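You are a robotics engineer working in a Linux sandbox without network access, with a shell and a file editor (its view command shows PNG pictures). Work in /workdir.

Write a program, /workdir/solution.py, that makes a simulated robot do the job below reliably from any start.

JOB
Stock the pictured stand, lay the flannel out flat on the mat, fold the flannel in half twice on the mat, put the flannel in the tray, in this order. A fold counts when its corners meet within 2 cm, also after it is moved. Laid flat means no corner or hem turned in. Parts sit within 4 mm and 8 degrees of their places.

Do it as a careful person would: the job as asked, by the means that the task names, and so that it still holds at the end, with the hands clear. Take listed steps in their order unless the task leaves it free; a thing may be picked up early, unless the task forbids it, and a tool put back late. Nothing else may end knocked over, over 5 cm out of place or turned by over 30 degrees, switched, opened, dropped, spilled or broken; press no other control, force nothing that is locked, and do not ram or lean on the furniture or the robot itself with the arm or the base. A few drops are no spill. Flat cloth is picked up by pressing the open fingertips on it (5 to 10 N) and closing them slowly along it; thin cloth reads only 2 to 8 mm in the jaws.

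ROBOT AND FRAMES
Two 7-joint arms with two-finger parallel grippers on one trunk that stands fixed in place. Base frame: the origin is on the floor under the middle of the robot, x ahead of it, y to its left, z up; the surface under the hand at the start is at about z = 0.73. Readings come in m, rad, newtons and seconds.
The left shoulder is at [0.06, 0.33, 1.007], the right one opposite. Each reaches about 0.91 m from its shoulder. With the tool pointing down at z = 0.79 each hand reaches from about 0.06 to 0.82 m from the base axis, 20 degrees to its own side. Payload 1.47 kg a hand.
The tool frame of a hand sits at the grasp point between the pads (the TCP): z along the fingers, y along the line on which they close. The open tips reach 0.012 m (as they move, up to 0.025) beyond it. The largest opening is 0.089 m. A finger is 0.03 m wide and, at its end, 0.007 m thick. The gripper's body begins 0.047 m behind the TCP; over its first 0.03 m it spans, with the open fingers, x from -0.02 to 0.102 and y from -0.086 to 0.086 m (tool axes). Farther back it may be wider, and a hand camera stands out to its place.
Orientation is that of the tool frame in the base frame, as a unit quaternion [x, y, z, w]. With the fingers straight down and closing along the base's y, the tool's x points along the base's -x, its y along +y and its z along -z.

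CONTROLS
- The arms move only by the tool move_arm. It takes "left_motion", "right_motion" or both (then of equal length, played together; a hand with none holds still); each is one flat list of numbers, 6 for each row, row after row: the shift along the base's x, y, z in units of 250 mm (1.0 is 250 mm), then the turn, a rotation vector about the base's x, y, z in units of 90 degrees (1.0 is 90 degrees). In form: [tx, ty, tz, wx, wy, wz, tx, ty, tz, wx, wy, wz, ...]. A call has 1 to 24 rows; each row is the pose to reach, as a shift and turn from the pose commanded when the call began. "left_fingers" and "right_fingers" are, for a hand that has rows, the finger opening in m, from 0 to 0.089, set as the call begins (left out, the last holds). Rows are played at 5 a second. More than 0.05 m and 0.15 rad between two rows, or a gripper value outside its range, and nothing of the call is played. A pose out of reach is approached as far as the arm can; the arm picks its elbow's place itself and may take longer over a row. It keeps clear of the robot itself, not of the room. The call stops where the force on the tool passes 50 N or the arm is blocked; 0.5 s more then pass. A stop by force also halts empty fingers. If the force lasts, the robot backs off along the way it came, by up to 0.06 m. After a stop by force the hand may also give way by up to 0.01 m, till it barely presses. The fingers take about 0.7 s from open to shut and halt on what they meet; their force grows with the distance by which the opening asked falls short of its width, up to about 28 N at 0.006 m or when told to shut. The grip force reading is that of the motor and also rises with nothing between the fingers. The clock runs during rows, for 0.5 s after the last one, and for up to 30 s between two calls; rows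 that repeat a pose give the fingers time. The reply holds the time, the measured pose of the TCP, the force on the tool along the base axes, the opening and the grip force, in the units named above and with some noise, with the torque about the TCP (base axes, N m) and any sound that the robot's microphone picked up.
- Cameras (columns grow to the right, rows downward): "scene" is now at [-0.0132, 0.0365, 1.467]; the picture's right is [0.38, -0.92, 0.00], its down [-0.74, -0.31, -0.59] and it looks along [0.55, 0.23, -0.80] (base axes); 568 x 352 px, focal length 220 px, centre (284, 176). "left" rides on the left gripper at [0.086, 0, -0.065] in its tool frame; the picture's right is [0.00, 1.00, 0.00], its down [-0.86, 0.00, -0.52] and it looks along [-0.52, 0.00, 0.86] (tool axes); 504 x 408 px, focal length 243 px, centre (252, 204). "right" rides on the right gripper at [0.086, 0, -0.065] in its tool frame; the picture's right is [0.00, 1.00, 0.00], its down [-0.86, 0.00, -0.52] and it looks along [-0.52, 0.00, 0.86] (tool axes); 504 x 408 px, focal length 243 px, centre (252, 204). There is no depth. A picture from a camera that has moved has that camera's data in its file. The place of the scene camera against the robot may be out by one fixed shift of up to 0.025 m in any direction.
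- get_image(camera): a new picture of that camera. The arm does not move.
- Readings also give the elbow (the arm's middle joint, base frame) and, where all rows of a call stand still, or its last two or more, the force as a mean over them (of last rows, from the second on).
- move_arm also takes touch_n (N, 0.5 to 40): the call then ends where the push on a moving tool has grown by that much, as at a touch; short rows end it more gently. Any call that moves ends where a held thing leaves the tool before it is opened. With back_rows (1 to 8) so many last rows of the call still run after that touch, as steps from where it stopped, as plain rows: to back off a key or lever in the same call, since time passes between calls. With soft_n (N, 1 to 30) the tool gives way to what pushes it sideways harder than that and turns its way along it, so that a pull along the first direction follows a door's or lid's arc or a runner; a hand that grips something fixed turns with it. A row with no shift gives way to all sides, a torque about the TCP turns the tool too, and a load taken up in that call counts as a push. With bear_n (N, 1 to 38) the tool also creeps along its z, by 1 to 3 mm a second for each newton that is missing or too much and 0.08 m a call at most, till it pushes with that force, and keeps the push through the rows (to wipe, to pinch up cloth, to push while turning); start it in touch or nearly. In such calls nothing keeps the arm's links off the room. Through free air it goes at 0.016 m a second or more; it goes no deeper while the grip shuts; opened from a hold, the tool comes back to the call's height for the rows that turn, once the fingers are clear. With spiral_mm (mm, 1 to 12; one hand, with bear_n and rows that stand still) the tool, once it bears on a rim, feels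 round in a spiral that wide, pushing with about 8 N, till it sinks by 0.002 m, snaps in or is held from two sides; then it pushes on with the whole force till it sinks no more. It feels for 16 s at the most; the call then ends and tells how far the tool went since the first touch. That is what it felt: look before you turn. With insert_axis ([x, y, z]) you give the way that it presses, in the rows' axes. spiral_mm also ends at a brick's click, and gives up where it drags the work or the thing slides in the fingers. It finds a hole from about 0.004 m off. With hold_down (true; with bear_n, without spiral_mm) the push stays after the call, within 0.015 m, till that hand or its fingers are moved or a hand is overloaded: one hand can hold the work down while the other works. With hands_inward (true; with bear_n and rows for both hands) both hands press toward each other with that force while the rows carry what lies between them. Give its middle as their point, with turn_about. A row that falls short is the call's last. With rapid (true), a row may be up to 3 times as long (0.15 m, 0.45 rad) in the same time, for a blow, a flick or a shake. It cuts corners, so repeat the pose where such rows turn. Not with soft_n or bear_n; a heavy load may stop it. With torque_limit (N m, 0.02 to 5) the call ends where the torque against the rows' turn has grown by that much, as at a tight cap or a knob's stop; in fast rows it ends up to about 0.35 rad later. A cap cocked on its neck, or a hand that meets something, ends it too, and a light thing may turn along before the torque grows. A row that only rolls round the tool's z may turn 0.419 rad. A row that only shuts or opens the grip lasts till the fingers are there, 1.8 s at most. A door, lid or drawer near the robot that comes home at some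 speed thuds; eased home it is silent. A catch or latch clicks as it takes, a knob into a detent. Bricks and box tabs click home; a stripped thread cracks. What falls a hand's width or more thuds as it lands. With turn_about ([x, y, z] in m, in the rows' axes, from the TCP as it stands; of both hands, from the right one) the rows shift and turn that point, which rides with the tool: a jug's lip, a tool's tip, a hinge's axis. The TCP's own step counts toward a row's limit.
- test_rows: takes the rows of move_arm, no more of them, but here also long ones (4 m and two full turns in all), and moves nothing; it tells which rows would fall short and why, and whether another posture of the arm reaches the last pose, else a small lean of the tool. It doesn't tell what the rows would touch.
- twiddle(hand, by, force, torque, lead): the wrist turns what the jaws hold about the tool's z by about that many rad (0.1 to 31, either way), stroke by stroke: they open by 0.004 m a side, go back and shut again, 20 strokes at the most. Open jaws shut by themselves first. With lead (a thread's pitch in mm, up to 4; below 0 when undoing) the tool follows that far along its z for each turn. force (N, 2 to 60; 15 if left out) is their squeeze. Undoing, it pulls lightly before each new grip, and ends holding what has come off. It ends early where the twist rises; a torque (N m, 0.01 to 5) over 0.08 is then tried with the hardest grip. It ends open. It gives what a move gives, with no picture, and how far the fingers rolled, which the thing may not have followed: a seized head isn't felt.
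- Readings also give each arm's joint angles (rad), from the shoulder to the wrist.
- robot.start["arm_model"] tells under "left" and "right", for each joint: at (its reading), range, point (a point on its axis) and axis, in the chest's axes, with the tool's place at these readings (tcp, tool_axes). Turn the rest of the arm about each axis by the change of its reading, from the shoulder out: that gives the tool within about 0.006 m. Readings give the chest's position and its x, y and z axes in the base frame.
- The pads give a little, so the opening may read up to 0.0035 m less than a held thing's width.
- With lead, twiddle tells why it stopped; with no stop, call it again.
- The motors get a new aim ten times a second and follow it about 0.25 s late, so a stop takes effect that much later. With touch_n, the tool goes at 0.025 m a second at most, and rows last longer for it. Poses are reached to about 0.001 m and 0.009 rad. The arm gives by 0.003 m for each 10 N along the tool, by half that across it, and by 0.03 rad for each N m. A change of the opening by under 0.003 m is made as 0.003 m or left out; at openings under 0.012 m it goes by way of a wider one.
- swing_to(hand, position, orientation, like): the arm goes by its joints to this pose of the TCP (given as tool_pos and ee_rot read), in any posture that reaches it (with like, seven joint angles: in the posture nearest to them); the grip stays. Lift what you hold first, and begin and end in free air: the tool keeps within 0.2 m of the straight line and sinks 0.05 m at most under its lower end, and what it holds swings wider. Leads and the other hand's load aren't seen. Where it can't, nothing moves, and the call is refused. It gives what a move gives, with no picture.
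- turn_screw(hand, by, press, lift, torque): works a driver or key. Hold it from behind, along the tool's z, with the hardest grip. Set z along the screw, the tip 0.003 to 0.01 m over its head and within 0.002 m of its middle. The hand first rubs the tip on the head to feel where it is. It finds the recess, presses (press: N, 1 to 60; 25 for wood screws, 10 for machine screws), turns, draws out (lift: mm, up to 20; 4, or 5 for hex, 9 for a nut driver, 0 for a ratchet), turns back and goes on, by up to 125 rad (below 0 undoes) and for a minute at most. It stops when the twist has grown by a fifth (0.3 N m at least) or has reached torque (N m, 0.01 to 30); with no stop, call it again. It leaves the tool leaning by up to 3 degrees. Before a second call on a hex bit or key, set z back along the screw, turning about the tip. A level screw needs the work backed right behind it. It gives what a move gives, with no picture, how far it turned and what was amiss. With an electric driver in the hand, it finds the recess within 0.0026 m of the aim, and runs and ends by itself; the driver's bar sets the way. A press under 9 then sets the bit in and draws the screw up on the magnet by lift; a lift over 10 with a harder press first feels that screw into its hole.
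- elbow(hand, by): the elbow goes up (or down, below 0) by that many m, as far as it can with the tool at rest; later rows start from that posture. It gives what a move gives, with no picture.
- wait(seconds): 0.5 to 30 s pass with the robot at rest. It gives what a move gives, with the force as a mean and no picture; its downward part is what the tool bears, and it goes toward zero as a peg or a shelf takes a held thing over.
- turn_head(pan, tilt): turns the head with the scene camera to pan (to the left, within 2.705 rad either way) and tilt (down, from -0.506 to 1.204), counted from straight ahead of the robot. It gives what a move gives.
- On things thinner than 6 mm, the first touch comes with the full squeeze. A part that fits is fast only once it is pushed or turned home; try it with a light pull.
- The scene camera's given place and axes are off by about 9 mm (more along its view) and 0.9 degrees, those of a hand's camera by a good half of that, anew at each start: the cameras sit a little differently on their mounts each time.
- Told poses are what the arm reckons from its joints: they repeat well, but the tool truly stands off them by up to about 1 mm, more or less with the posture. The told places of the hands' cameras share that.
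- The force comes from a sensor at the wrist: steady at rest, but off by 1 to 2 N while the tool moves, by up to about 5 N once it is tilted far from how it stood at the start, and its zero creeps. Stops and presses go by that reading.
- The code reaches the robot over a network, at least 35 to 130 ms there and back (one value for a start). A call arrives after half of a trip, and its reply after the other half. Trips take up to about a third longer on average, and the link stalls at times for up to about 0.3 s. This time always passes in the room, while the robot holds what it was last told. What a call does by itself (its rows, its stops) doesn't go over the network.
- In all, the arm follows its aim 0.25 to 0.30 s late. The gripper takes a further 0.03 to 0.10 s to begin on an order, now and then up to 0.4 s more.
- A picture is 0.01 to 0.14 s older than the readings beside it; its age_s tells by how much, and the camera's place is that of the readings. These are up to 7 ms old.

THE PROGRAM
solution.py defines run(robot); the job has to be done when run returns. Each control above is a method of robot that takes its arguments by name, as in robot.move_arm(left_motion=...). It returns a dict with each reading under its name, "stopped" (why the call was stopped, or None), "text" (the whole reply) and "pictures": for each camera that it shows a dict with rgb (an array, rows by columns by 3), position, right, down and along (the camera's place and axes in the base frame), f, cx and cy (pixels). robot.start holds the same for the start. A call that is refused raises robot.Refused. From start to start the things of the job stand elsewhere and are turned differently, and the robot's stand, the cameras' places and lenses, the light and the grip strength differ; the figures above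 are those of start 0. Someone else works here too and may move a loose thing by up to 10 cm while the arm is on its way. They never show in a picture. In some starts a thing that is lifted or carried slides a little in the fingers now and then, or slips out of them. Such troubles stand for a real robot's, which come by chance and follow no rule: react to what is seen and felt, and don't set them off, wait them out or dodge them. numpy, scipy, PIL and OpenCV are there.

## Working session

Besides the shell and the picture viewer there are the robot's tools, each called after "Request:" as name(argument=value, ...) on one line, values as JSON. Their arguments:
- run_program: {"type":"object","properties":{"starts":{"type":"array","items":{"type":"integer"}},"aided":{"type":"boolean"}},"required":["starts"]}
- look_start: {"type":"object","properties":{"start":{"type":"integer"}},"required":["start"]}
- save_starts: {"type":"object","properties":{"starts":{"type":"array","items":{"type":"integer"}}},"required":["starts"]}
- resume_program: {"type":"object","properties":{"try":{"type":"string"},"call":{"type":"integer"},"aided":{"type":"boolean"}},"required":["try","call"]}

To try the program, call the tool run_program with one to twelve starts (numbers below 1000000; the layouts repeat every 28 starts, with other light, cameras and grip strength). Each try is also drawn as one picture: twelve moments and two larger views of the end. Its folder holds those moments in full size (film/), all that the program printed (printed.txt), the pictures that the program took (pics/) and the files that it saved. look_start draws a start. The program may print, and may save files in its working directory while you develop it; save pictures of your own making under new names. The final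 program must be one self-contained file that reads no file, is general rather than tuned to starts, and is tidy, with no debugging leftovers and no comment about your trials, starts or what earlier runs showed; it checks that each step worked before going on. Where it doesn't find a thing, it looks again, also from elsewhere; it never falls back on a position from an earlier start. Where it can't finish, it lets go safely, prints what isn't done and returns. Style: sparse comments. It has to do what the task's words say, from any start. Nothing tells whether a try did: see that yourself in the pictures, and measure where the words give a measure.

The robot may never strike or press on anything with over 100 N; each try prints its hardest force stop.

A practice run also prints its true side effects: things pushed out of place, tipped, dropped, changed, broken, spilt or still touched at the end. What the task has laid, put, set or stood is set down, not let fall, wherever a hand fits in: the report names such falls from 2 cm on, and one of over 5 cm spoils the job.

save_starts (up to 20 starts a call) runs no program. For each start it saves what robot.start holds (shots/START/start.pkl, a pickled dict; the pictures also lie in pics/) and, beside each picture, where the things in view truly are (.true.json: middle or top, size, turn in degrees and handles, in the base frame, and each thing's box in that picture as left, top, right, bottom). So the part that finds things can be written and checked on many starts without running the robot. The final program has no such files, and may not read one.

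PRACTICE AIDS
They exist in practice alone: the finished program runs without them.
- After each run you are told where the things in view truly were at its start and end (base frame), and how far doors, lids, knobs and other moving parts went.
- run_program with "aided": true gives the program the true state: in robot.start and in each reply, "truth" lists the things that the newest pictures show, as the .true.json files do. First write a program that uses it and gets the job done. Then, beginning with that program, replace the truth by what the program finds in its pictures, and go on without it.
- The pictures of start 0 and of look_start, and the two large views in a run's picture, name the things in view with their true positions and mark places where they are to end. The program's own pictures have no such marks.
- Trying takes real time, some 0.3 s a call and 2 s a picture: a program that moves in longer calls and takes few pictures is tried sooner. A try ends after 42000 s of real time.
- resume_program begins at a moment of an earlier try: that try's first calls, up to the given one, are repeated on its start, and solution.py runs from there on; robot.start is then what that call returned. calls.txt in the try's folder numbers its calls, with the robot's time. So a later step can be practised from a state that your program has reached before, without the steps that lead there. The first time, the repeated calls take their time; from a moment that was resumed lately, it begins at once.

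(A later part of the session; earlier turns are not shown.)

View /workdir/view/a.png

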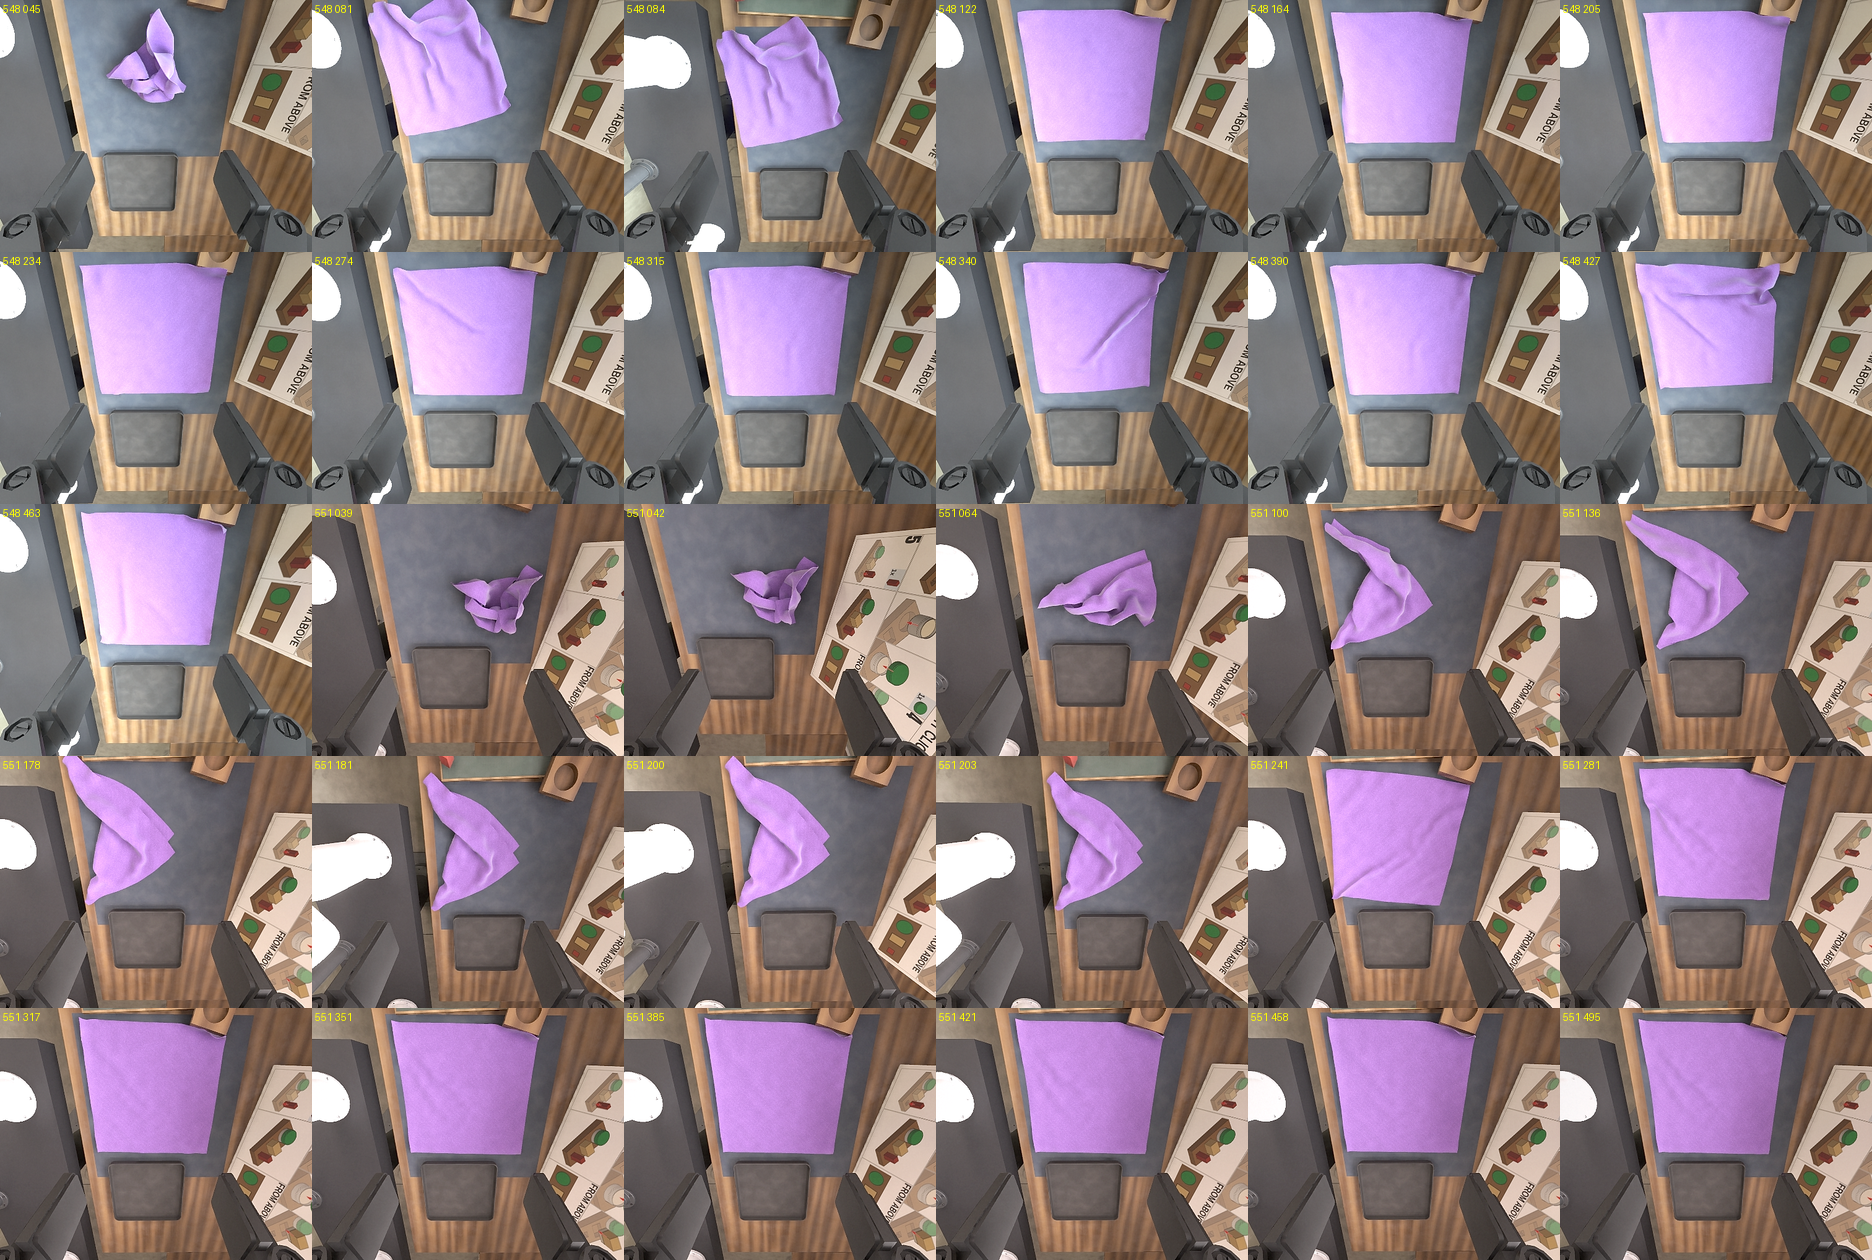

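```bash
cd /workdir; wc -l src/* dev/exp_c11.py; cat src/50_cloth.py
```

```text
   289 src/10_core.py
   127 src/20_view.py
   352 src/25_shape.py
   143 src/28_bench.py
   434 src/30_stand.py
   165 src/40_outline.py
   125 src/45_room.py
   645 src/50_cloth.py
    22 src/90_main.py
    67 dev/exp_c11.py
  2369 total

# ---------------------------------------------------------------- handling the flannel

# depth: how far in from a hem or crease the cloth is held. overlap: how far in from its side. gap, gathered: the openings
# between which the pressed fingers gather a ridge. drift: how far the hand moves inward meanwhile, so that the outer finger
# sweeps an edge up. tilt: sets both fingertips down. press: the push. rise: how far the hand lifts off before it shuts.
# top: the cloth's height. least: what the shut jaws read with all layers in them. hang: how far the cloth hangs from them.
# sweep: how far it is stroked flat when let go.
Bite = namedtuple("Bite", "depth overlap gap gathered drift tilt press rise top least hang sweep")
HEM = Bite(0.034, 0.012, 0.044, 0.012, 0.016, 0.02, 6, 0, 0.002, 0.0015, 0.301, 0.06)
TOP_LAYER = HEM._replace(gap=0.04, drift=0, tilt=0, press=5, top=0.004)
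SHEET = Bite(0.018, 0.012, 0.048, 0.022, 0, 0, 6, 0.006, 0.002, 0.0018, 0.1495, 0)
CREASE = Bite(0.018, 0.01, 0.052, 0.026, 0, 0, 8, 0.0075, 0.004, 0.003, 0.1495, 0)
LAYERS = Bite(0.026, 0.017, 0.05, 0.01, 0, 0, 0, 0, 0.004, 0.0032, 0.1415, 0)
PACKET = Bite(0.038, 0.012, 0.046, 0.035, 0.019, 0.04, 3, 0, 0.007, 0.003, 0.141, 0)
PUSH, DIE, LOW = 0.003, 0.012, 0.008
LEANS = sorted(grid(np.linspace(-0.7, 0.7, 15), np.linspace(-0.4, 0.4, 9)), key=lambda lean: lean ** 2 @ [1, 3])
Stop = namedtuple("Stop", "place height yaw")
Spot = namedtuple("Spot", "middle way run_up")
Step = namedtuple("Step", "do worked repeatable height top name")


class Pinch(namedtuple("Pinch", "hand mark offset inset yaw inward bite cost")):
    """A pinch beside a mark, which is a point of the flannel's outline."""

    @staticmethod
    def across(hand, mark, along, inward, bite, flip, inset=0.0):
        offset = inward * (bite.depth - bite.gap / 2) * (bite.drift > 0) + along * (bite.overlap + inset)
        yaw = wrap(angle_of(along) + flip, azimuth(hand, mark + offset) - PI)
        return Pinch(hand, mark, offset, inset, yaw, inward, bite, 1.0 * (flip != 0) + 20 * inset)

    @property
    def held(self):
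        return self.mark + self.offset + self.inward * self.bite.drift

    def with_bite(self, **changes):
        return self._replace(bite=self.bite._replace(**changes))

    def pose(self, z):
        return Pose.by_point(vec(self.mark + self.offset, z), self.yaw, self.inward * self.bite.tilt)


def abreast(middle, facing, span):
    """The places of the two hands side by side."""
    return {hand: middle + side * span / 2 * left_of(heading(facing)) for hand, side in zip(HANDS, (1, -1))}


def trailing(length, run_up, floor=0.0):
    """How far short of their last place, and how high, the hands pass as they lay down cloth that hangs by length.
    The lower hem touches down at a glancing angle, so that it is dragged out straight and not turned under."""
    room = min(1.0, run_up / 0.08)
    return [(length + run_up, length + 0.04), (length + run_up, length + 0.006 * room), (length - 0.025, length - 0.011 - 0.008 * room),
            (0.03, floor + 0.035), (0.012, floor + 0.016), (0, floor + 0.008)]


class Hands:
    """Pinches, carries and lets go of cloth."""

    def __init__(self, bench):
        self.bench, self.rig = bench, bench.rig
        self.holding, self.missed, self.touched = {}, [], False

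    # ---- planning

    def lack(self, hand, pose, gap):
        """By how much reach and room fall short at a pose, in m."""
        elbow_room = norm((pose.point([0, 0, -0.25]) - SHOULDER[hand])[:2]) - 0.225
        slacks = [reach_slack(hand, pose) - 0.012, elbow_room, 0.08 * (wrist_slack(hand, pose) - 0.28),
                  3 * self.bench.hand_room(pose, gap, 0, floor=TABLE - 0.005)]
        return -sum(min(0, slack) for slack in slacks)

    def strain(self, pinch):
        """How awkward a pinch is: more so over the board's edge or where one has missed, impossible over the tray's rim."""
        pose, partner = pinch.pose(self.bench.support(pinch.held) + 0.005), other_hand(pinch.hand)
        swept = pose.point(grid((-0.017, 0, 0.017), np.linspace(-1, 1, 9) * (pinch.bite.gap / 2 + 0.009), [tip_reach(0)]))
        tray, board, lack = self.bench[TRAY].inset(swept), self.bench[BOARD].inset(swept), self.lack(pinch.hand, pose, pinch.bite.gap)
        if lack > 0.008 or tray.min() < 0.004 and tray.max() > 0 or partner in self.holding and apart(pose, self.rig.aim[partner]) < 0.008:
            return np.inf
        misses = sum(norm(pinch.held - other.held) < 0.03 and abs(wrap(pinch.yaw - other.yaw, 0, PI)) < 0.3 for other in self.missed)
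        return pinch.cost + 0.6 * misses + 100 * lack + 2 * (board.min() < 0 < board.max())

    def posture(self, hand, stop, way):
        """The most upright pose for a stop, leaning along the way rather than aside, with its cost."""
        best = (np.inf, None)
        for ahead, aside in LEANS:
            cost = ahead ** 2 + 3 * aside ** 2
            if cost > best[0]:
                break
            height = TABLE + stop.height + 0.017 * (abs(ahead) + abs(aside))
            pose = Pose.by_point(vec(stop.place, height), stop.yaw, ahead * way + aside * left_of(way))
            best = min(best, (cost + 200 * self.lack(hand, pose, 0.028), pose), key=lambda option: option[0])
        crossed = max(0, -stop.place[1] * np.sign(SHOULDER[hand][1]) - 0.3)
        return best[0] + 8 * crossed, best[1]

    def routes(self, stops, way):
        """The hands' poses for their stops, and how awkward they are at the worst."""
        postures = {hand: [self.posture(hand, stop, way) for stop in stops[hand]] for hand in stops}
        routes = {hand: [pose for _, pose in postures[hand]] for hand in stops}
        crowding = max(max(0, 0.012 - apart(a, b)) for a, b in zip(*routes.values())) if len(routes) > 1 else 0
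        return routes, sum(max(cost for cost, _ in postures[hand]) for hand in stops) + 1000 * crowding

    def best_pair(self, options, stops_of, way, limit):
        """The easiest pair of pinches, of each hand's options, with which the stops can be reached; with its cost."""
        rated = [[(self.strain(pinch), pinch) for pinch in options[hand]] for hand in HANDS]
        best = (limit, None)
        for (first, left), (second, right) in sorted(itertools.product(*rated), key=lambda pair: pair[0][0] + pair[1][0])[:12]:
            if first + second >= best[0]:
                break
            pair = {"left": left, "right": right}
            best = min(best, (first + second + self.routes(stops_of(pair), way)[1], pair), key=lambda option: option[0])
        return best

    # ---- handling

    def holds(self):
        """Whether each hand that had cloth still has it."""
        kept = {hand: pinch for hand, pinch in self.holding.items() if self.rig.gap(hand) > 0.001}
        whole, self.holding = len(kept) == len(self.holding), kept
        return whole

    def tips(self, hand):
        return self.rig.pose(hand).point([0, 0, tip_reach(0)])

    def hover(self, pinch):
        arrived = self.bench.travel(pinch.hand, pinch.pose(self.bench.support(pinch.held) + 0.06), fingers=pinch.bite.gap)
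        if arrived:
            self.rig.raise_elbow(pinch.hand)
        else:
            self.missed.append(pinch)
        return arrived

    def press(self, pinches):
        """Sets the open fingertips on the cloth. Returns whether they bear on it."""
        rig, force, self.touched = self.rig, max(pinch.bite.press for pinch in pinches), True
        rig.move({pinch.hand: [pinch.pose(self.bench.support(pinch.held) + pinch.bite.top + 0.003)] for pinch in pinches}, step=0.012, rest=1)
        return self.bear([pinch.hand for pinch in pinches], force)

    def bear(self, hands, force):
        return any(self.rig.stay(hands, 7, bear_n=force) and all(self.rig.force(hand)[2] > 0.4 * force for hand in hands) for _ in range(3))

    def tilt_down(self, pinch):
        """Tilts a hand that presses on a heap of cloth till its outer finger touches the ground beside it."""
        rig, hand, gap = self.rig, pinch.hand, pinch.bite.gap
        for _ in range(2):
            ends = rig.pose(hand).point(grid([0], (-gap / 2 - 0.003, gap / 2 + 0.003), [tip_reach(gap)]))
            aloft = ends[:, 2].min() - self.bench.support(pinch.held)
            dbg("  aloft", hand, round(aloft * 1000, 1))
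            if aloft > 0.001:
                pinch = pinch.with_bite(tilt=pinch.bite.tilt + min(0.15, (aloft + 0.0005) / (gap + 0.006)))
                rig.go(hand, pinch.pose(self.tips(hand)[2]), rest=1)
                self.bear([hand], pinch.bite.press)
            else:
                break

    def close(self, pinches, bearing):
        """Closes the pressed fingers step by step. Returns whether each hand has caught cloth."""
        rig, bite, hands = self.rig, pinches[0].bite, [pinch.hand for pinch in pinches]
        steps = max(1, round((bite.gap - bite.gathered) / 0.008))
        for opening in np.linspace(bite.gap, bite.gathered, steps + 1)[1:]:
            if bearing:
                rig.move({pinch.hand: [rig.aim[pinch.hand].moved(vec(pinch.inward * bite.drift / steps, 0))] for pinch in pinches},
                         fingers=opening, bear_n=bite.press)
                bearing = not rig.now["stopped"]
        if bearing and bite.rise:
            rig.move({hand: [rig.aim[hand].moved(bite.rise * UP)] for hand in hands}, rest=1)
        return self.shut(pinches, bearing)

    def shut(self, pinches, ready):
        """Shuts the fingers if they are ready and lifts a little. Returns whether each hand has caught cloth."""
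        rig, hands = self.rig, [pinch.hand for pinch in pinches]
        if ready:
            rig.stay(hands, 1, fingers=0)
            dbg("  shut", [rig.gap(hand) for hand in hands])
            dbg_look(self, "shut", hands)
        rig.move({pinch.hand: [Pose.by_point(self.tips(pinch.hand) + 0.02 * UP, pinch.yaw)] for pinch in pinches}, step=0.008, rest=1)
        dbg("pinch", ready, hands, [rig.gap(hand) for hand in hands])
        self.holding.update((pinch.hand, pinch) for pinch in pinches if ready and HEM.least <= rig.gap(pinch.hand) < 0.016)
        empty = [pinch for pinch in pinches if pinch.hand not in self.holding]
        self.missed += empty
        if empty:
            rig.stay([pinch.hand for pinch in empty], 3, fingers=empty[0].bite.gap)
        return not empty

    def full(self):
        """Whether each hand has a full ridge of cloth; one that jams the jaws loses its inner layers."""
        return all(pinch.bite.least < self.rig.gap(hand) < 0.0095 for hand, pinch in self.holding.items())

    def take_tip(self, pinch):
        """Goes over a tip of the flannel, follows it if it has shifted and pinches it. Returns whether the hand holds it."""
        for _ in range(4):
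            if self.strain(pinch) == np.inf or not self.hover(pinch):
                break
            into = unit(pinch.held - pinch.mark)
            near = Outline(self.rig.look(pinch.hand), pinch.mark, 0.24, self.bench.support(pinch.held) - TABLE + pinch.bite.top)
            tip = near.tip_near(pinch.mark, into)
            dbg("near", pinch.hand, None if tip is None else (tip - pinch.mark) * 1000, corner_truth(pinch.mark if tip is None else tip))
            if tip is not None and self.strain(pinch._replace(mark=tip)) < np.inf:
                pinch = pinch._replace(mark=tip)
            if near.covers(pinch.mark + pinch.offset):
                bearing = self.press([pinch])
                if bearing and pinch.bite.drift and not near.covers(pinch.mark + pinch.offset - pinch.inward * pinch.bite.gap / 2):
                    self.tilt_down(pinch)
                if self.close([pinch], bearing):
                    return True
                pinch = pinch._replace(offset=pinch.offset + 0.007 * into)
            elif near.found:
                pinch = pinch._replace(mark=near.outermost(pinch.mark, -into))
            else:
                break
        self.missed.append(pinch)
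        return False

    def take_together(self, pinches):
        """Pinches with the hovering hands at once. Returns whether each holds the cloth well."""
        return self.close(pinches, self.press(pinches)) and self.full()

    def take_packet(self, pinches):
        """Pinches a packet at its crease. The outer fingers stand the crease up as they close and rise; the nearly shut
        fingers then sink round it, which nests the outer layer on the inner one."""
        bite, ready = pinches[0].bite, self.press(pinches)
        rising = [(DIE + share * (bite.gathered - DIE), rise * bite.depth) for share, rise in ((0.74, 0.35), (0.43, 0.52), (0, 0.57))]
        for gap, height in [(bite.gathered, 0.005)] + rising + [(DIE, LOW)]:
            poses = {pinch.hand: [pinch.pose(self.bench.support(pinch.held) + height).moved(vec(pinch.inward * (bite.gap - gap) / 2, 0))]
                     for pinch in pinches}
            ready = ready and self.rig.move(poses, fingers=gap, rest=1)
            dbg_look(self, "arc", HANDS)
        return self.shut(pinches, ready) and self.full()

    def take_layers(self, crease, hems):
        """Pinches two layers at their open hems. Lifting their crease raises a ridge in both; nearly shut fingers run down it
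        to the hems and sink, which nests the outer layer on the inner one."""
        rig, hand, along, span = self.rig, hems.hand, unit(hems.held - crease.held), norm(hems.held - crease.held)

        def astride(distance, height, lean):
            return Pose.by_point(vec(crease.held + distance * along, TABLE + height), hems.yaw, -lean * along)

        def raised(height, lean=0.0):
            return Pose.by_point(vec(crease.held, TABLE + height), crease.yaw, lean * along)

        rig.go(hand, astride(0.08, 0.112, 0.5), fingers=hems.bite.gap)
        rig.go(crease.hand, raised(0.085, 0.15), step=0.008, rest=1)
        rig.go(hand, astride(0.056, 0.082, 0.5), astride(0.048, 0.059, 0.5), step=0.01, rest=1)
        rig.stay(hand, 3, fingers=hems.bite.gathered)
        for low, high, step in ((0.039, 0.085, 0.008), (0.016, 0.062, 0.005)):
            rig.move({hand: [astride(span - 0.015, low, 0.33)], crease.hand: [raised(high)]}, step=step, rest=2)
        rig.stay(hand, 1, fingers=0)
        dbg_look(self, "shut", [hand])
        dbg("pinch", True, [hand], [rig.gap(hand)])
        self.holding[hand] = hems
        return self.holds() and self.full()

    def poise(self, pair, outline):
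        """Brings both hands over their pinches. Returns whether the flannel still lies there as outlined."""
        self.bench.park("left")
        return self.hover(pair["right"]) and self.hover(pair["left"]) and outline.unmoved([self.rig.look(hand) for hand in HANDS])
< truncated lines 268-415 >
...], top[hand].height * rise, pair[hand].yaw + share * (top[hand].yaw - pair[hand].yaw)))
        return stops

    def choose(self, outline, spot):
        """The best pinches at the two ends of a hem, in the order in which to make them; None if no hem can be taken."""
        def stops_of(pair):
            return {hand: stops[2::4] for hand, stops in self.laying(pair, spot, SIDE - 2 * HEM.overlap).items()}

        def joins(ends, *tips):
            return all(any(norm(tip.p - end) < (0.07 if outline.area > 0.8 * SIDE ** 2 else 0.045) for end in ends) for tip in tips)

        # Taking the edge just laid again only helps a flannel that is nearly open and was held cleanly. An open one gains by
        # being turned over, as it is when the right hand comes first; a curled corner that is left alone then faces the mat.
        again = 3 + self.repeats if self.snagged or self.repeats else np.interp(outline.area / SIDE ** 2, (0.84, 0.88, 0.94, 0.97), (3, -1, -1, 2.5))
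        loose = outline.open_side()
        hems = sorted(((cost + again * joins(self.laid_edge, a, b) - 3 * joins(loose, a, b), a, b) for cost, a, b in outline.hems()),
                      key=lambda hem: hem[0])
        best = (hems[0][0] + 4 if hems else 0, None, False)
        for (cost, a, b), (first, second) in itertools.product(hems, (HANDS, HANDS[::-1])):
            turn = abs(wrap(angle_of(spot.way) - PI / 2 - angle_of(a.p - b.p if first == "left" else b.p - a.p)))
            cost += 0.3 * turn - 1.5 * (first == "right" and bool(self.curled) and not (joins(self.curled, a) or joins(self.curled, b)))
            if cost < best[0] and turn < 1.9:
                options = {first: list(self.pinches(first, a, 1)), second: list(self.pinches(second, b, -1))}
                strain, pair = self.best_pair(options, stops_of, -spot.way, best[0] - cost)
                if pair:
                    best = (cost + strain, [pair[first], pair[second]][::1 if a.angle < b.angle else -1], joins(self.laid_edge, a, b))
        dbg("choose %.2f" % best[0], best[1] and [(p.hand, p.mark, round(p.yaw, 2), p.bite.drift > 0, corner_truth(p.mark)) for p in best[1]])
        self.repeats = (self.repeats + 1) * best[2]
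        return best[1]

    def take_hem(self, first, second):
        """Pinches one tip, draws it aside if the other hand needs the room, and pinches the other."""
        self.bench.park(second.hand)
        if not self.take_tip(first):
            return False
        away = unit(first.mark - second.mark)
        for shift in np.arange(0, 0.13, 0.02):
            stop = Stop(self.holding[first.hand].held + away * shift, 0.02 + 0.012 * (shift > 0), first.yaw)
            pose = self.posture(first.hand, stop, away)[1]
            if min(apart(pose, second.pose(TABLE + up)) for up in (0, 0.06)) > 0.025:
                break
        if shift > 0 and not self.drag(first.hand, stop, away):
            return False
        return self.take_tip(second) and len(self.holding) == 2

    def lay(self, pair, spot):
        """Lifts the held hem, draws it taut and lays the flannel on the spot."""
        way, widest = -spot.way, SIDE + 0.008 - sum(HEM.overlap + pinch.inset for pinch in pair.values())
        span = min(norm(self.tips("left") - self.tips("right")), widest - 0.015)
        while span < 0.25 and self.routes(self.lifting(pair, spot, span), way)[1] > 2:
            span += 0.02
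        if not self.carry(self.lifting(pair, spot, span), way, 0.035, rest=2):
            return
        if not self.carry({hand: stops[:1] for hand, stops in self.laying(pair, spot, widest).items()}, way, 0.003, touch_n=4):
            return
        dbg("stretched", span, norm(self.tips("left") - self.tips("right")), self.rig.gap("left"), self.rig.gap("right"))
        laying = self.laying(pair, spot, norm(self.tips("left") - self.tips("right")) - 0.005)
        self.snagged = self.doubled or max(self.rig.gap(hand) for hand in HANDS) > 0.0034
        if not self.carry({hand: stops[:3] for hand, stops in laying.items()}, way, 0.025, rest=3):
            return
        dbg_look(self, "hang")
        if self.carry({hand: stops[3:] for hand, stops in laying.items()}, way, 0.026, rest=2):
            self.place, self.laid_edge, self.missed = spot.middle, [self.tips(hand)[:2] + 0.02 * spot.way for hand in HANDS], []
            self.release(spot.way, HEM.sweep)

    def draw(self, outline):
        """Draws a tip of the flannel out, and toward the place where both hands reach well."""
        shift, mat, options = (self.HANDY + self.bench[MAT].p[:2]) / 2 - outline.middle, self.bench[MAT].p[:2], []
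        for tip, hand, side in itertools.product(outline.tips, HANDS, (1, -1)):
            outward = unit(tip.p - outline.middle)
            goal = np.clip(tip.p + shift + 0.05 * outward, mat - 0.17, mat + 0.17)
            for pinch in self.pinches(hand, tip, side):
                stop = Stop(goal, 0.03, wrap(pinch.yaw, azimuth(hand, goal) - PI))
                if abs(stop.yaw - pinch.yaw) < 1:
                    options.append((self.strain(pinch) + tip.angle - 15 * outward @ (goal - tip.p), pinch, stop))
        options = [(cost + self.posture(pinch.hand, stop, pinch.inward)[0], pinch, stop)
                   for cost, pinch, stop in sorted(options, key=lambda option: option[0])[:12] if cost < np.inf]
        if not options:
            raise Trouble("the flannel lies where no hand can pinch it")
        _, pinch, stop = min(options, key=lambda option: option[0])
        dbg("draw", pinch.hand, pinch.mark, stop.place, corner_truth(pinch.mark))
        self.bench.park(other_hand(pinch.hand))
        if self.take_tip(pinch) and self.drag(pinch.hand, stop, pinch.inward):
            self.place = (outline.middle + stop.place) / 2

    def spread(self, outline):
        """One step toward a flat flannel: a hem is taken and laid afresh or, if none can be, a tip is drawn out."""
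        self.doubled = bool(self.laid_edge) and outline.area < 0.62 * SIDE ** 2 and self.passes % 3 < 2
        spot = self.spot(PI, SIDE, SIDE, 0.08)
        dbg("spot", spot.middle - self.bench[MAT].p[:2], spot, self.doubled)
        pinches = self.choose(outline, spot)
        if pinches is None:
            self.draw(outline)
        elif self.take_hem(*pinches):
            self.lay({pinch.hand: pinch for pinch in pinches}, spot)
        self.passes, self.curled = self.passes + 1, []
        return True

    def is_flat(self, outline):
        """Whether it lies open and square on the mat, with its far corners, which end up on the outside of the packet, not curled up."""
        slack = 0.0007 * max(0, self.passes - 4)
        dbg("flat %.1f %.1f" % (1000 * outline.unevenness(), 1000 * outline.shear()), (1000 * outline.bluntness()).round())
        if outline.unevenness() > 0.012 + 1.2 * slack or outline.bluntness().max() > 0.0105 + 0.3 * slack or outline.shear() > 0.009 + slack:
            return False
        if self.bench[MAT].inset(outline.corners).min() < -0.012:
            return False
        for corner, yaw, limit in zip(outline.corners[2:], (-1.0, 1.0 - 2 * PI), (0.008, 0.0075)):
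            height = outline.curl(corner, self.bench.view_of("left", corner, 0.13, yaw, 1.0))
            dbg("curl %.1f" % (1000 * height), corner_truth(corner))
            if height > limit + slack:
                self.curled = [corner]
                return False
        return True

    # ---- folding and stowing

    def moving(self, pair, spot):
        """The stops that lift the flannel by a crease till it hangs, and trail it down on a spot."""
        left, right = (pair[hand].held for hand in HANDS)
        turn, span, stops = wrap(angle_of(spot.way) - PI / 2 - angle_of(left - right)), 0.99 * norm(left - right), {}
        aside = left_of(spot.way) * (sum(pinch.offset for pinch in pair.values()) @ turned(-turn).apply(vec(left_of(spot.way), 0))[:2]) / 2
        floor = self.bench.support(spot.middle) - TABLE + pair["left"].bite.top / 2
        for hand, pinch in pair.items():
            length = pinch.bite.hang
            end = spot.middle + spot.way * (length - SIDE / 4) + aside
            path = [(end - spot.way * short, up, turn) for short, up in trailing(length, spot.run_up, floor)]
            shares = np.arange(0, 1, 0.55 / max(abs(turn), 0.55))
            path = [((1 - share) * (left + right) / 2 + share * path[0][0], path[0][1], share * turn) for share in shares] + path
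            stops[hand] = [Stop(abreast(place, angle_of(left - right) - PI / 2 + twist, span)[hand], up, pinch.yaw + twist) for place, up, twist in path]
        return stops

    @staticmethod
    def at_ends(marks, bites):
        """Each hand's ways of pinching its end of the line between two marks."""
        along = unit(marks[1] - marks[0])
        return {hand: [Pinch.across(hand, mark, side * along, left_of(along), bite, flip, inset)
                       for flip, inset in grid((0, PI), (0, 0.017, 0.034, 0.05) if bite is SHEET else [0])]
                for hand, mark, bite, side in zip(HANDS, marks, bites, (1, -1))}

    def take_up(self, outline, marks, bites, spot):
        """Lifts the flannel by the line between two marks and brings it to where it starts to trail. Returns whether it did."""
        cost, pair = self.best_pair(self.at_ends(marks, bites), lambda pair: self.moving(pair, spot), spot.way, 12)
        dbg("plan", round(cost, 2), spot, pair and [(p.mark, round(p.yaw, 2)) for p in pair.values()])
        if not (pair and self.poise(pair, outline) and self.take_both(pair)):
            return False
        self.place = spot.middle
        return self.carry({hand: stops[:-5] for hand, stops in self.moving(pair, spot).items()}, spot.way, 0.022, rest=1)

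    def lay_down(self, spot):
        """Trails the hanging flannel onto a spot. Returns whether both hands brought it there."""
        dbg_look(self, "high")
        stops = self.moving(self.holding, spot)
        if not (self.carry({hand: stops[hand][-6:-4] for hand in HANDS}, spot.way, 0.02, rest=2)
                and self.carry({hand: stops[hand][-4:] for hand in HANDS}, spot.way, 0.024, rest=1)):
            return False
        dbg_look(self, "down")
        self.place, self.laid_edge = spot.middle, [self.tips(hand)[:2] + 0.02 * spot.way for hand in HANDS]
        self.release(spot.way)
        return True

    def first_fold(self, outline):
        """Lifts the flannel by its middle so that its halves hang together, turns it and lays it down as a strip with the crease
        on the left and the near half, whose corners were pinched last, underneath."""
        spot = self.spot(PI / 2, SIDE / 2, SIDE, 0.11)
        return self.take_up(outline, outline.midline(3), (SHEET, SHEET), spot) and self.lay_down(spot)

    def second_fold(self, outline):
        """Folds the strip in the same way, to a packet with the new crease toward the robot."""
        spot = self.spot(PI, SIDE / 2, SIDE / 2, 0.11)
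        return self.take_up(outline, outline.midline(3), (CREASE, LAYERS), spot) and self.lay_down(spot)

    def packet_bites(self, outline):
        """The bites for a packet: the deeper, the further its outer layer stands off the inner one; after a miss, with more push."""
        depth = np.clip(outline.size[1] - 0.136, 0.035, 0.055)
        dbg("depth %.0f" % (1000 * depth))
        return [PACKET._replace(depth=depth, gap=depth + 0.008, gathered=depth - PUSH - 0.004 * self.stalls, drift=depth / 2)] * 2

    def tighten(self, outline):
        """Takes the packet up by its crease and lays it down again, which evens its layers."""
        spot = self.spot(PI, SIDE / 2, SIDE / 2, 0.11)
        return self.take_up(outline, outline.crease_ends(), self.packet_bites(outline), spot) and self.lay_down(spot)

    def stow(self, outline):
        """Carries the packet by its crease and draws it into the tray over the far rim."""
        def spot_in(tray):
            way = -heading(tray_heading(tray))
            return Spot(tray.p[:2] - 0.008 * way, way, 0.08)

        tray = Clearer(self.bench).find_tray()
        if not self.take_up(outline, outline.crease_ends(), self.packet_bites(outline), spot_in(tray)):
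            return False
        seen = find_level(TRAY, [self.rig.look(hand) for hand in HANDS], tray.p, np.arange(0, PI / 2, 0.04))
        dbg("tray from above", seen.score, against_truth(seen))
        if seen.score > 0.3 and 0.008 < norm(seen.p - tray.p) < 0.13:
            tray = self.bench.note(seen)
        return self.lay_down(spot_in(tray))

    def is_strip(self, outline):
        return outline.is_folded(SIDE / 2, SIDE, self.leeway)

    def is_packet(self, outline):
        return outline.is_folded(SIDE / 2, SIDE / 2, self.leeway + 0.004)

    @staticmethod
    def is_loose_packet(outline):
        return outline.is_folded(SIDE / 2, SIDE / 2, 0.022)

    def is_stowed(self, outline):
        tray = fit(self.bench[TRAY], [outline.view], (8, 6, 4, 3, 2), LEVEL)
        dbg("tray at last", tray.score, against_truth(tray), tray.inset(outline.points).min())
        return tray.score > 0.3 and tray.inset(outline.points).min() > 0.003 and self.is_packet(outline)

    def run(self):
        """Does one step at a time and looks. A step that fails is repeated if it can be; else the flannel is laid out afresh."""
        def untouched_sheet(outline):
            return not self.touched and outline.unevenness() < 0.016

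        def untouched_strip(outline):
            return not self.touched and outline.is_folded(SIDE / 2, SIDE, self.leeway + 0.004)

        steps = [Step(self.spread, self.is_flat, None, 0.42, HEM.top, "lay the flannel out flat"),
                 Step(self.first_fold, self.is_strip, untouched_sheet, 0.35, CREASE.top, "fold the flannel once"),
                 Step(self.second_fold, self.is_loose_packet, untouched_strip, 0.28, PACKET.top, "fold the flannel again"),
                 Step(self.tighten, self.is_packet, self.is_loose_packet, 0.28, PACKET.top, "bring the flannel's corners together"),
                 Step(self.stow, self.is_stowed, self.is_packet, 0.3, PACKET.top, "put the flannel in the tray")]
        self.bench.lowest = TABLE + 0.13
        Clearer(self.bench).run()
        done, outline = 0, self.look()
        for _ in range(self.MOST_STEPS):
            step, self.touched = steps[done], False
            finished = step.do(outline)
            self.let_go()
            outline = self.look(step.height, step.top)
            if finished and step.worked(outline):
                done, self.stalls = done + 1, 0
            elif done and self.stalls < 2 and step.repeatable(outline):
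                self.stalls += 1
            elif done:
                done, self.stalls, self.passes, self.leeway = 0, 0, 0, self.leeway + 0.001
            dbg("STEP", step.name, "->", done, "t=%.0f" % self.rig.now["t"])
            if done == len(steps):
                return
        raise Trouble("it could not " + steps[done].name)
```

```bash
cd /workdir; cat src/90_main.py; cat dev/exp_c11.py; cat dev/build.sh
```

```text
# ---------------------------------------------------------------- the job

def run(robot):
    bench = Bench(Rig(robot))
    try:
        bench.survey()
    except Exception as trouble:
        print(f"Neither the stand nor the flannel is done: {trouble}.")
        return
    for worker, undone in ((Stocker(bench), "The stand is not fully stocked"), (Folder(bench), "The flannel is not folded and in the tray")):
        try:
            worker.run()
        except Exception as trouble:
            print(f"{undone}: {trouble}.")
            dbg(__import__("traceback").format_exc()[-900:])
            bench.bumps = 0
            with contextlib.suppress(Trouble, robot.Refused):
                worker.let_go()
    with contextlib.suppress(Trouble, robot.Refused):
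        for hand in HANDS:
            bench.park(hand)

_run = run
CAP = {'t': 1400}
class Capped(Spy):
    def __getattr__(s, name):
        if s.last['t'] > CAP['t']: raise Trouble('time cap')
        return Spy.__getattr__(s, name)
_survey = Bench.survey
def _told(bench):
    _survey(bench)
    print(errors(bench), '\nwall', bench.wall - bench[MAT].p[1], bench.rig.mount)
Bench.survey = _told
_stock = Stocker.run
def _stocked(self):
    try:
        _stock(self); print('STOCKED'); builtins.print('stocked t=%.0f' % self.rig.now['t'])
    except Exception as e:
        builtins.print('STOCK FAILED', repr(e)); raise
    finally:
        CAP['t'] = self.rig.now['t'] + 850
Stocker.run = _stocked

def true_state():
    t = TRUTH.get('flannel'); c = np.array(t['own_corners'])
    worst = 1000 * max(norm(a - b) for a in c for b in c)
    pairs = sorted(1000 * norm(c[i] - c[j]) for i in range(4) for j in range(i))[:2]
    return t, c, worst, pairs
LINE, BASE = [], {}
def mm(v): return ','.join('%d' % round(1000 * x) for x in v)
SHORT = {'lay the flannel out flat': 'flat', 'fold the flannel once': 'fold1', 'fold the flannel again': 'fold2', "bring the flannel's corners together": 'tight', 'put the flannel in the tray': 'stow'}
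def dbg(*a):
    print(*a)
    if a[0] == 'pinch': LINE.append('g' + ','.join('%.1f' % (1000 * g) for g in a[3]))
    elif str(a[0]).startswith('choose'): LINE.append(a[0][7:10] + ('' if not a[1] else ''.join(p[-1][1:2] for p in a[1])))
    elif str(a[0]).startswith('curl'): LINE.append('c' + a[0][5:])
    elif str(a[0]).startswith('depth'): LINE.append('d' + a[0][6:])
    elif a[0] == 'spot' and a[-1]: LINE.append('TOP')
    elif str(a[0]).startswith('outline'): BASE['size'] = mm(a[1]) + ' f' + a[3][6:]
    elif str(a[0]).startswith('flat '): LINE.append('u%s/s%s/b%d,%d' % (*a[0].split()[1:], a[1][:2].max(), a[1][2:].max()))
    elif a[0] == 'STEP':
        name = SHORT[a[1]]
        if not TRUTH.get('flannel'):
            builtins.print(name, ' '.join(LINE), BASE['size'], '>%d' % a[3], a[4], flush=True); LINE.clear(); return
        t, c, worst, pairs = true_state()
        if name == 'flat': BASE['order'] = [int(np.argmax(c @ w)) for w in ([1, 1, 0], [-1, 1, 0], [-1, -1, 0], [1, -1, 0])]
        o = BASE['order']; c = c[o]
        text = ('A%.0f x%s y%s' % (worst, mm(c[:, 0] - c[1, 0]), mm(c[:, 1] - c[1, 1])) if worst < 90 else
                'P%.0f,%.0f far%s near%s' % (*pairs, mm((c[0] - c[1])[:2]), mm((c[3] - c[2])[:2])) if pairs[1] < 60 else ''.join(map(str, o)) + ' o%.2f' % t['lies_open'])
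        builtins.print(name, ' '.join(LINE), BASE['size'] * (name != 'flat'), text, 'z' + mm(c[:, 2] - TABLE), '>%d' % a[3], a[4], flush=True)
        LINE.clear()
_look = dbg_look
def dbg_look(folder, tag, hands=None):
    if not TRUTH or tag == 'hang' or tag == 'shut' and folder.rig.gap('right') > 0.02: return
    if tag == 'down' or tag == 'shut' and (true_state()[3][1] > 60 or hands == ['left']): return
    _look(folder, tag, hands if tag == 'arc' else ['right'])
    if tag == 'high' and true_state()[2] < 90:
        LINE.append('hang' + mm(folder.tips('right')[2] - true_state()[1][BASE['order'], 2]))
def run(robot):
    spy = Capped(robot)
    _run(spy)
    builtins.print('end t=%.0f' % spy.last['t'])
# variants
VARIANT = START % 2
PUSH, DIE, LOW = ((0.003, 0.012, 0.008), (0.005, 0.010, 0.007))[VARIANT]
builtins.print('variant', PUSH, DIE, LOW)
def _skip(self): CAP['t'] = self.rig.now['t'] + 850
Stocker.run = _skip
#!/bin/bash
# build.sh -> final program (dbg lines stripped);  build.sh exp.py -> dev program
cd /workdir
if [ -z "$1" ]; then cat src/*.py | grep -vE '^\s*dbg(_look)?\(' > solution.py; else cat src/*.py dev/devtools.py "$@" > solution.py; fi
python3 -c "import ast;ast.parse(open('solution.py').read())"
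```

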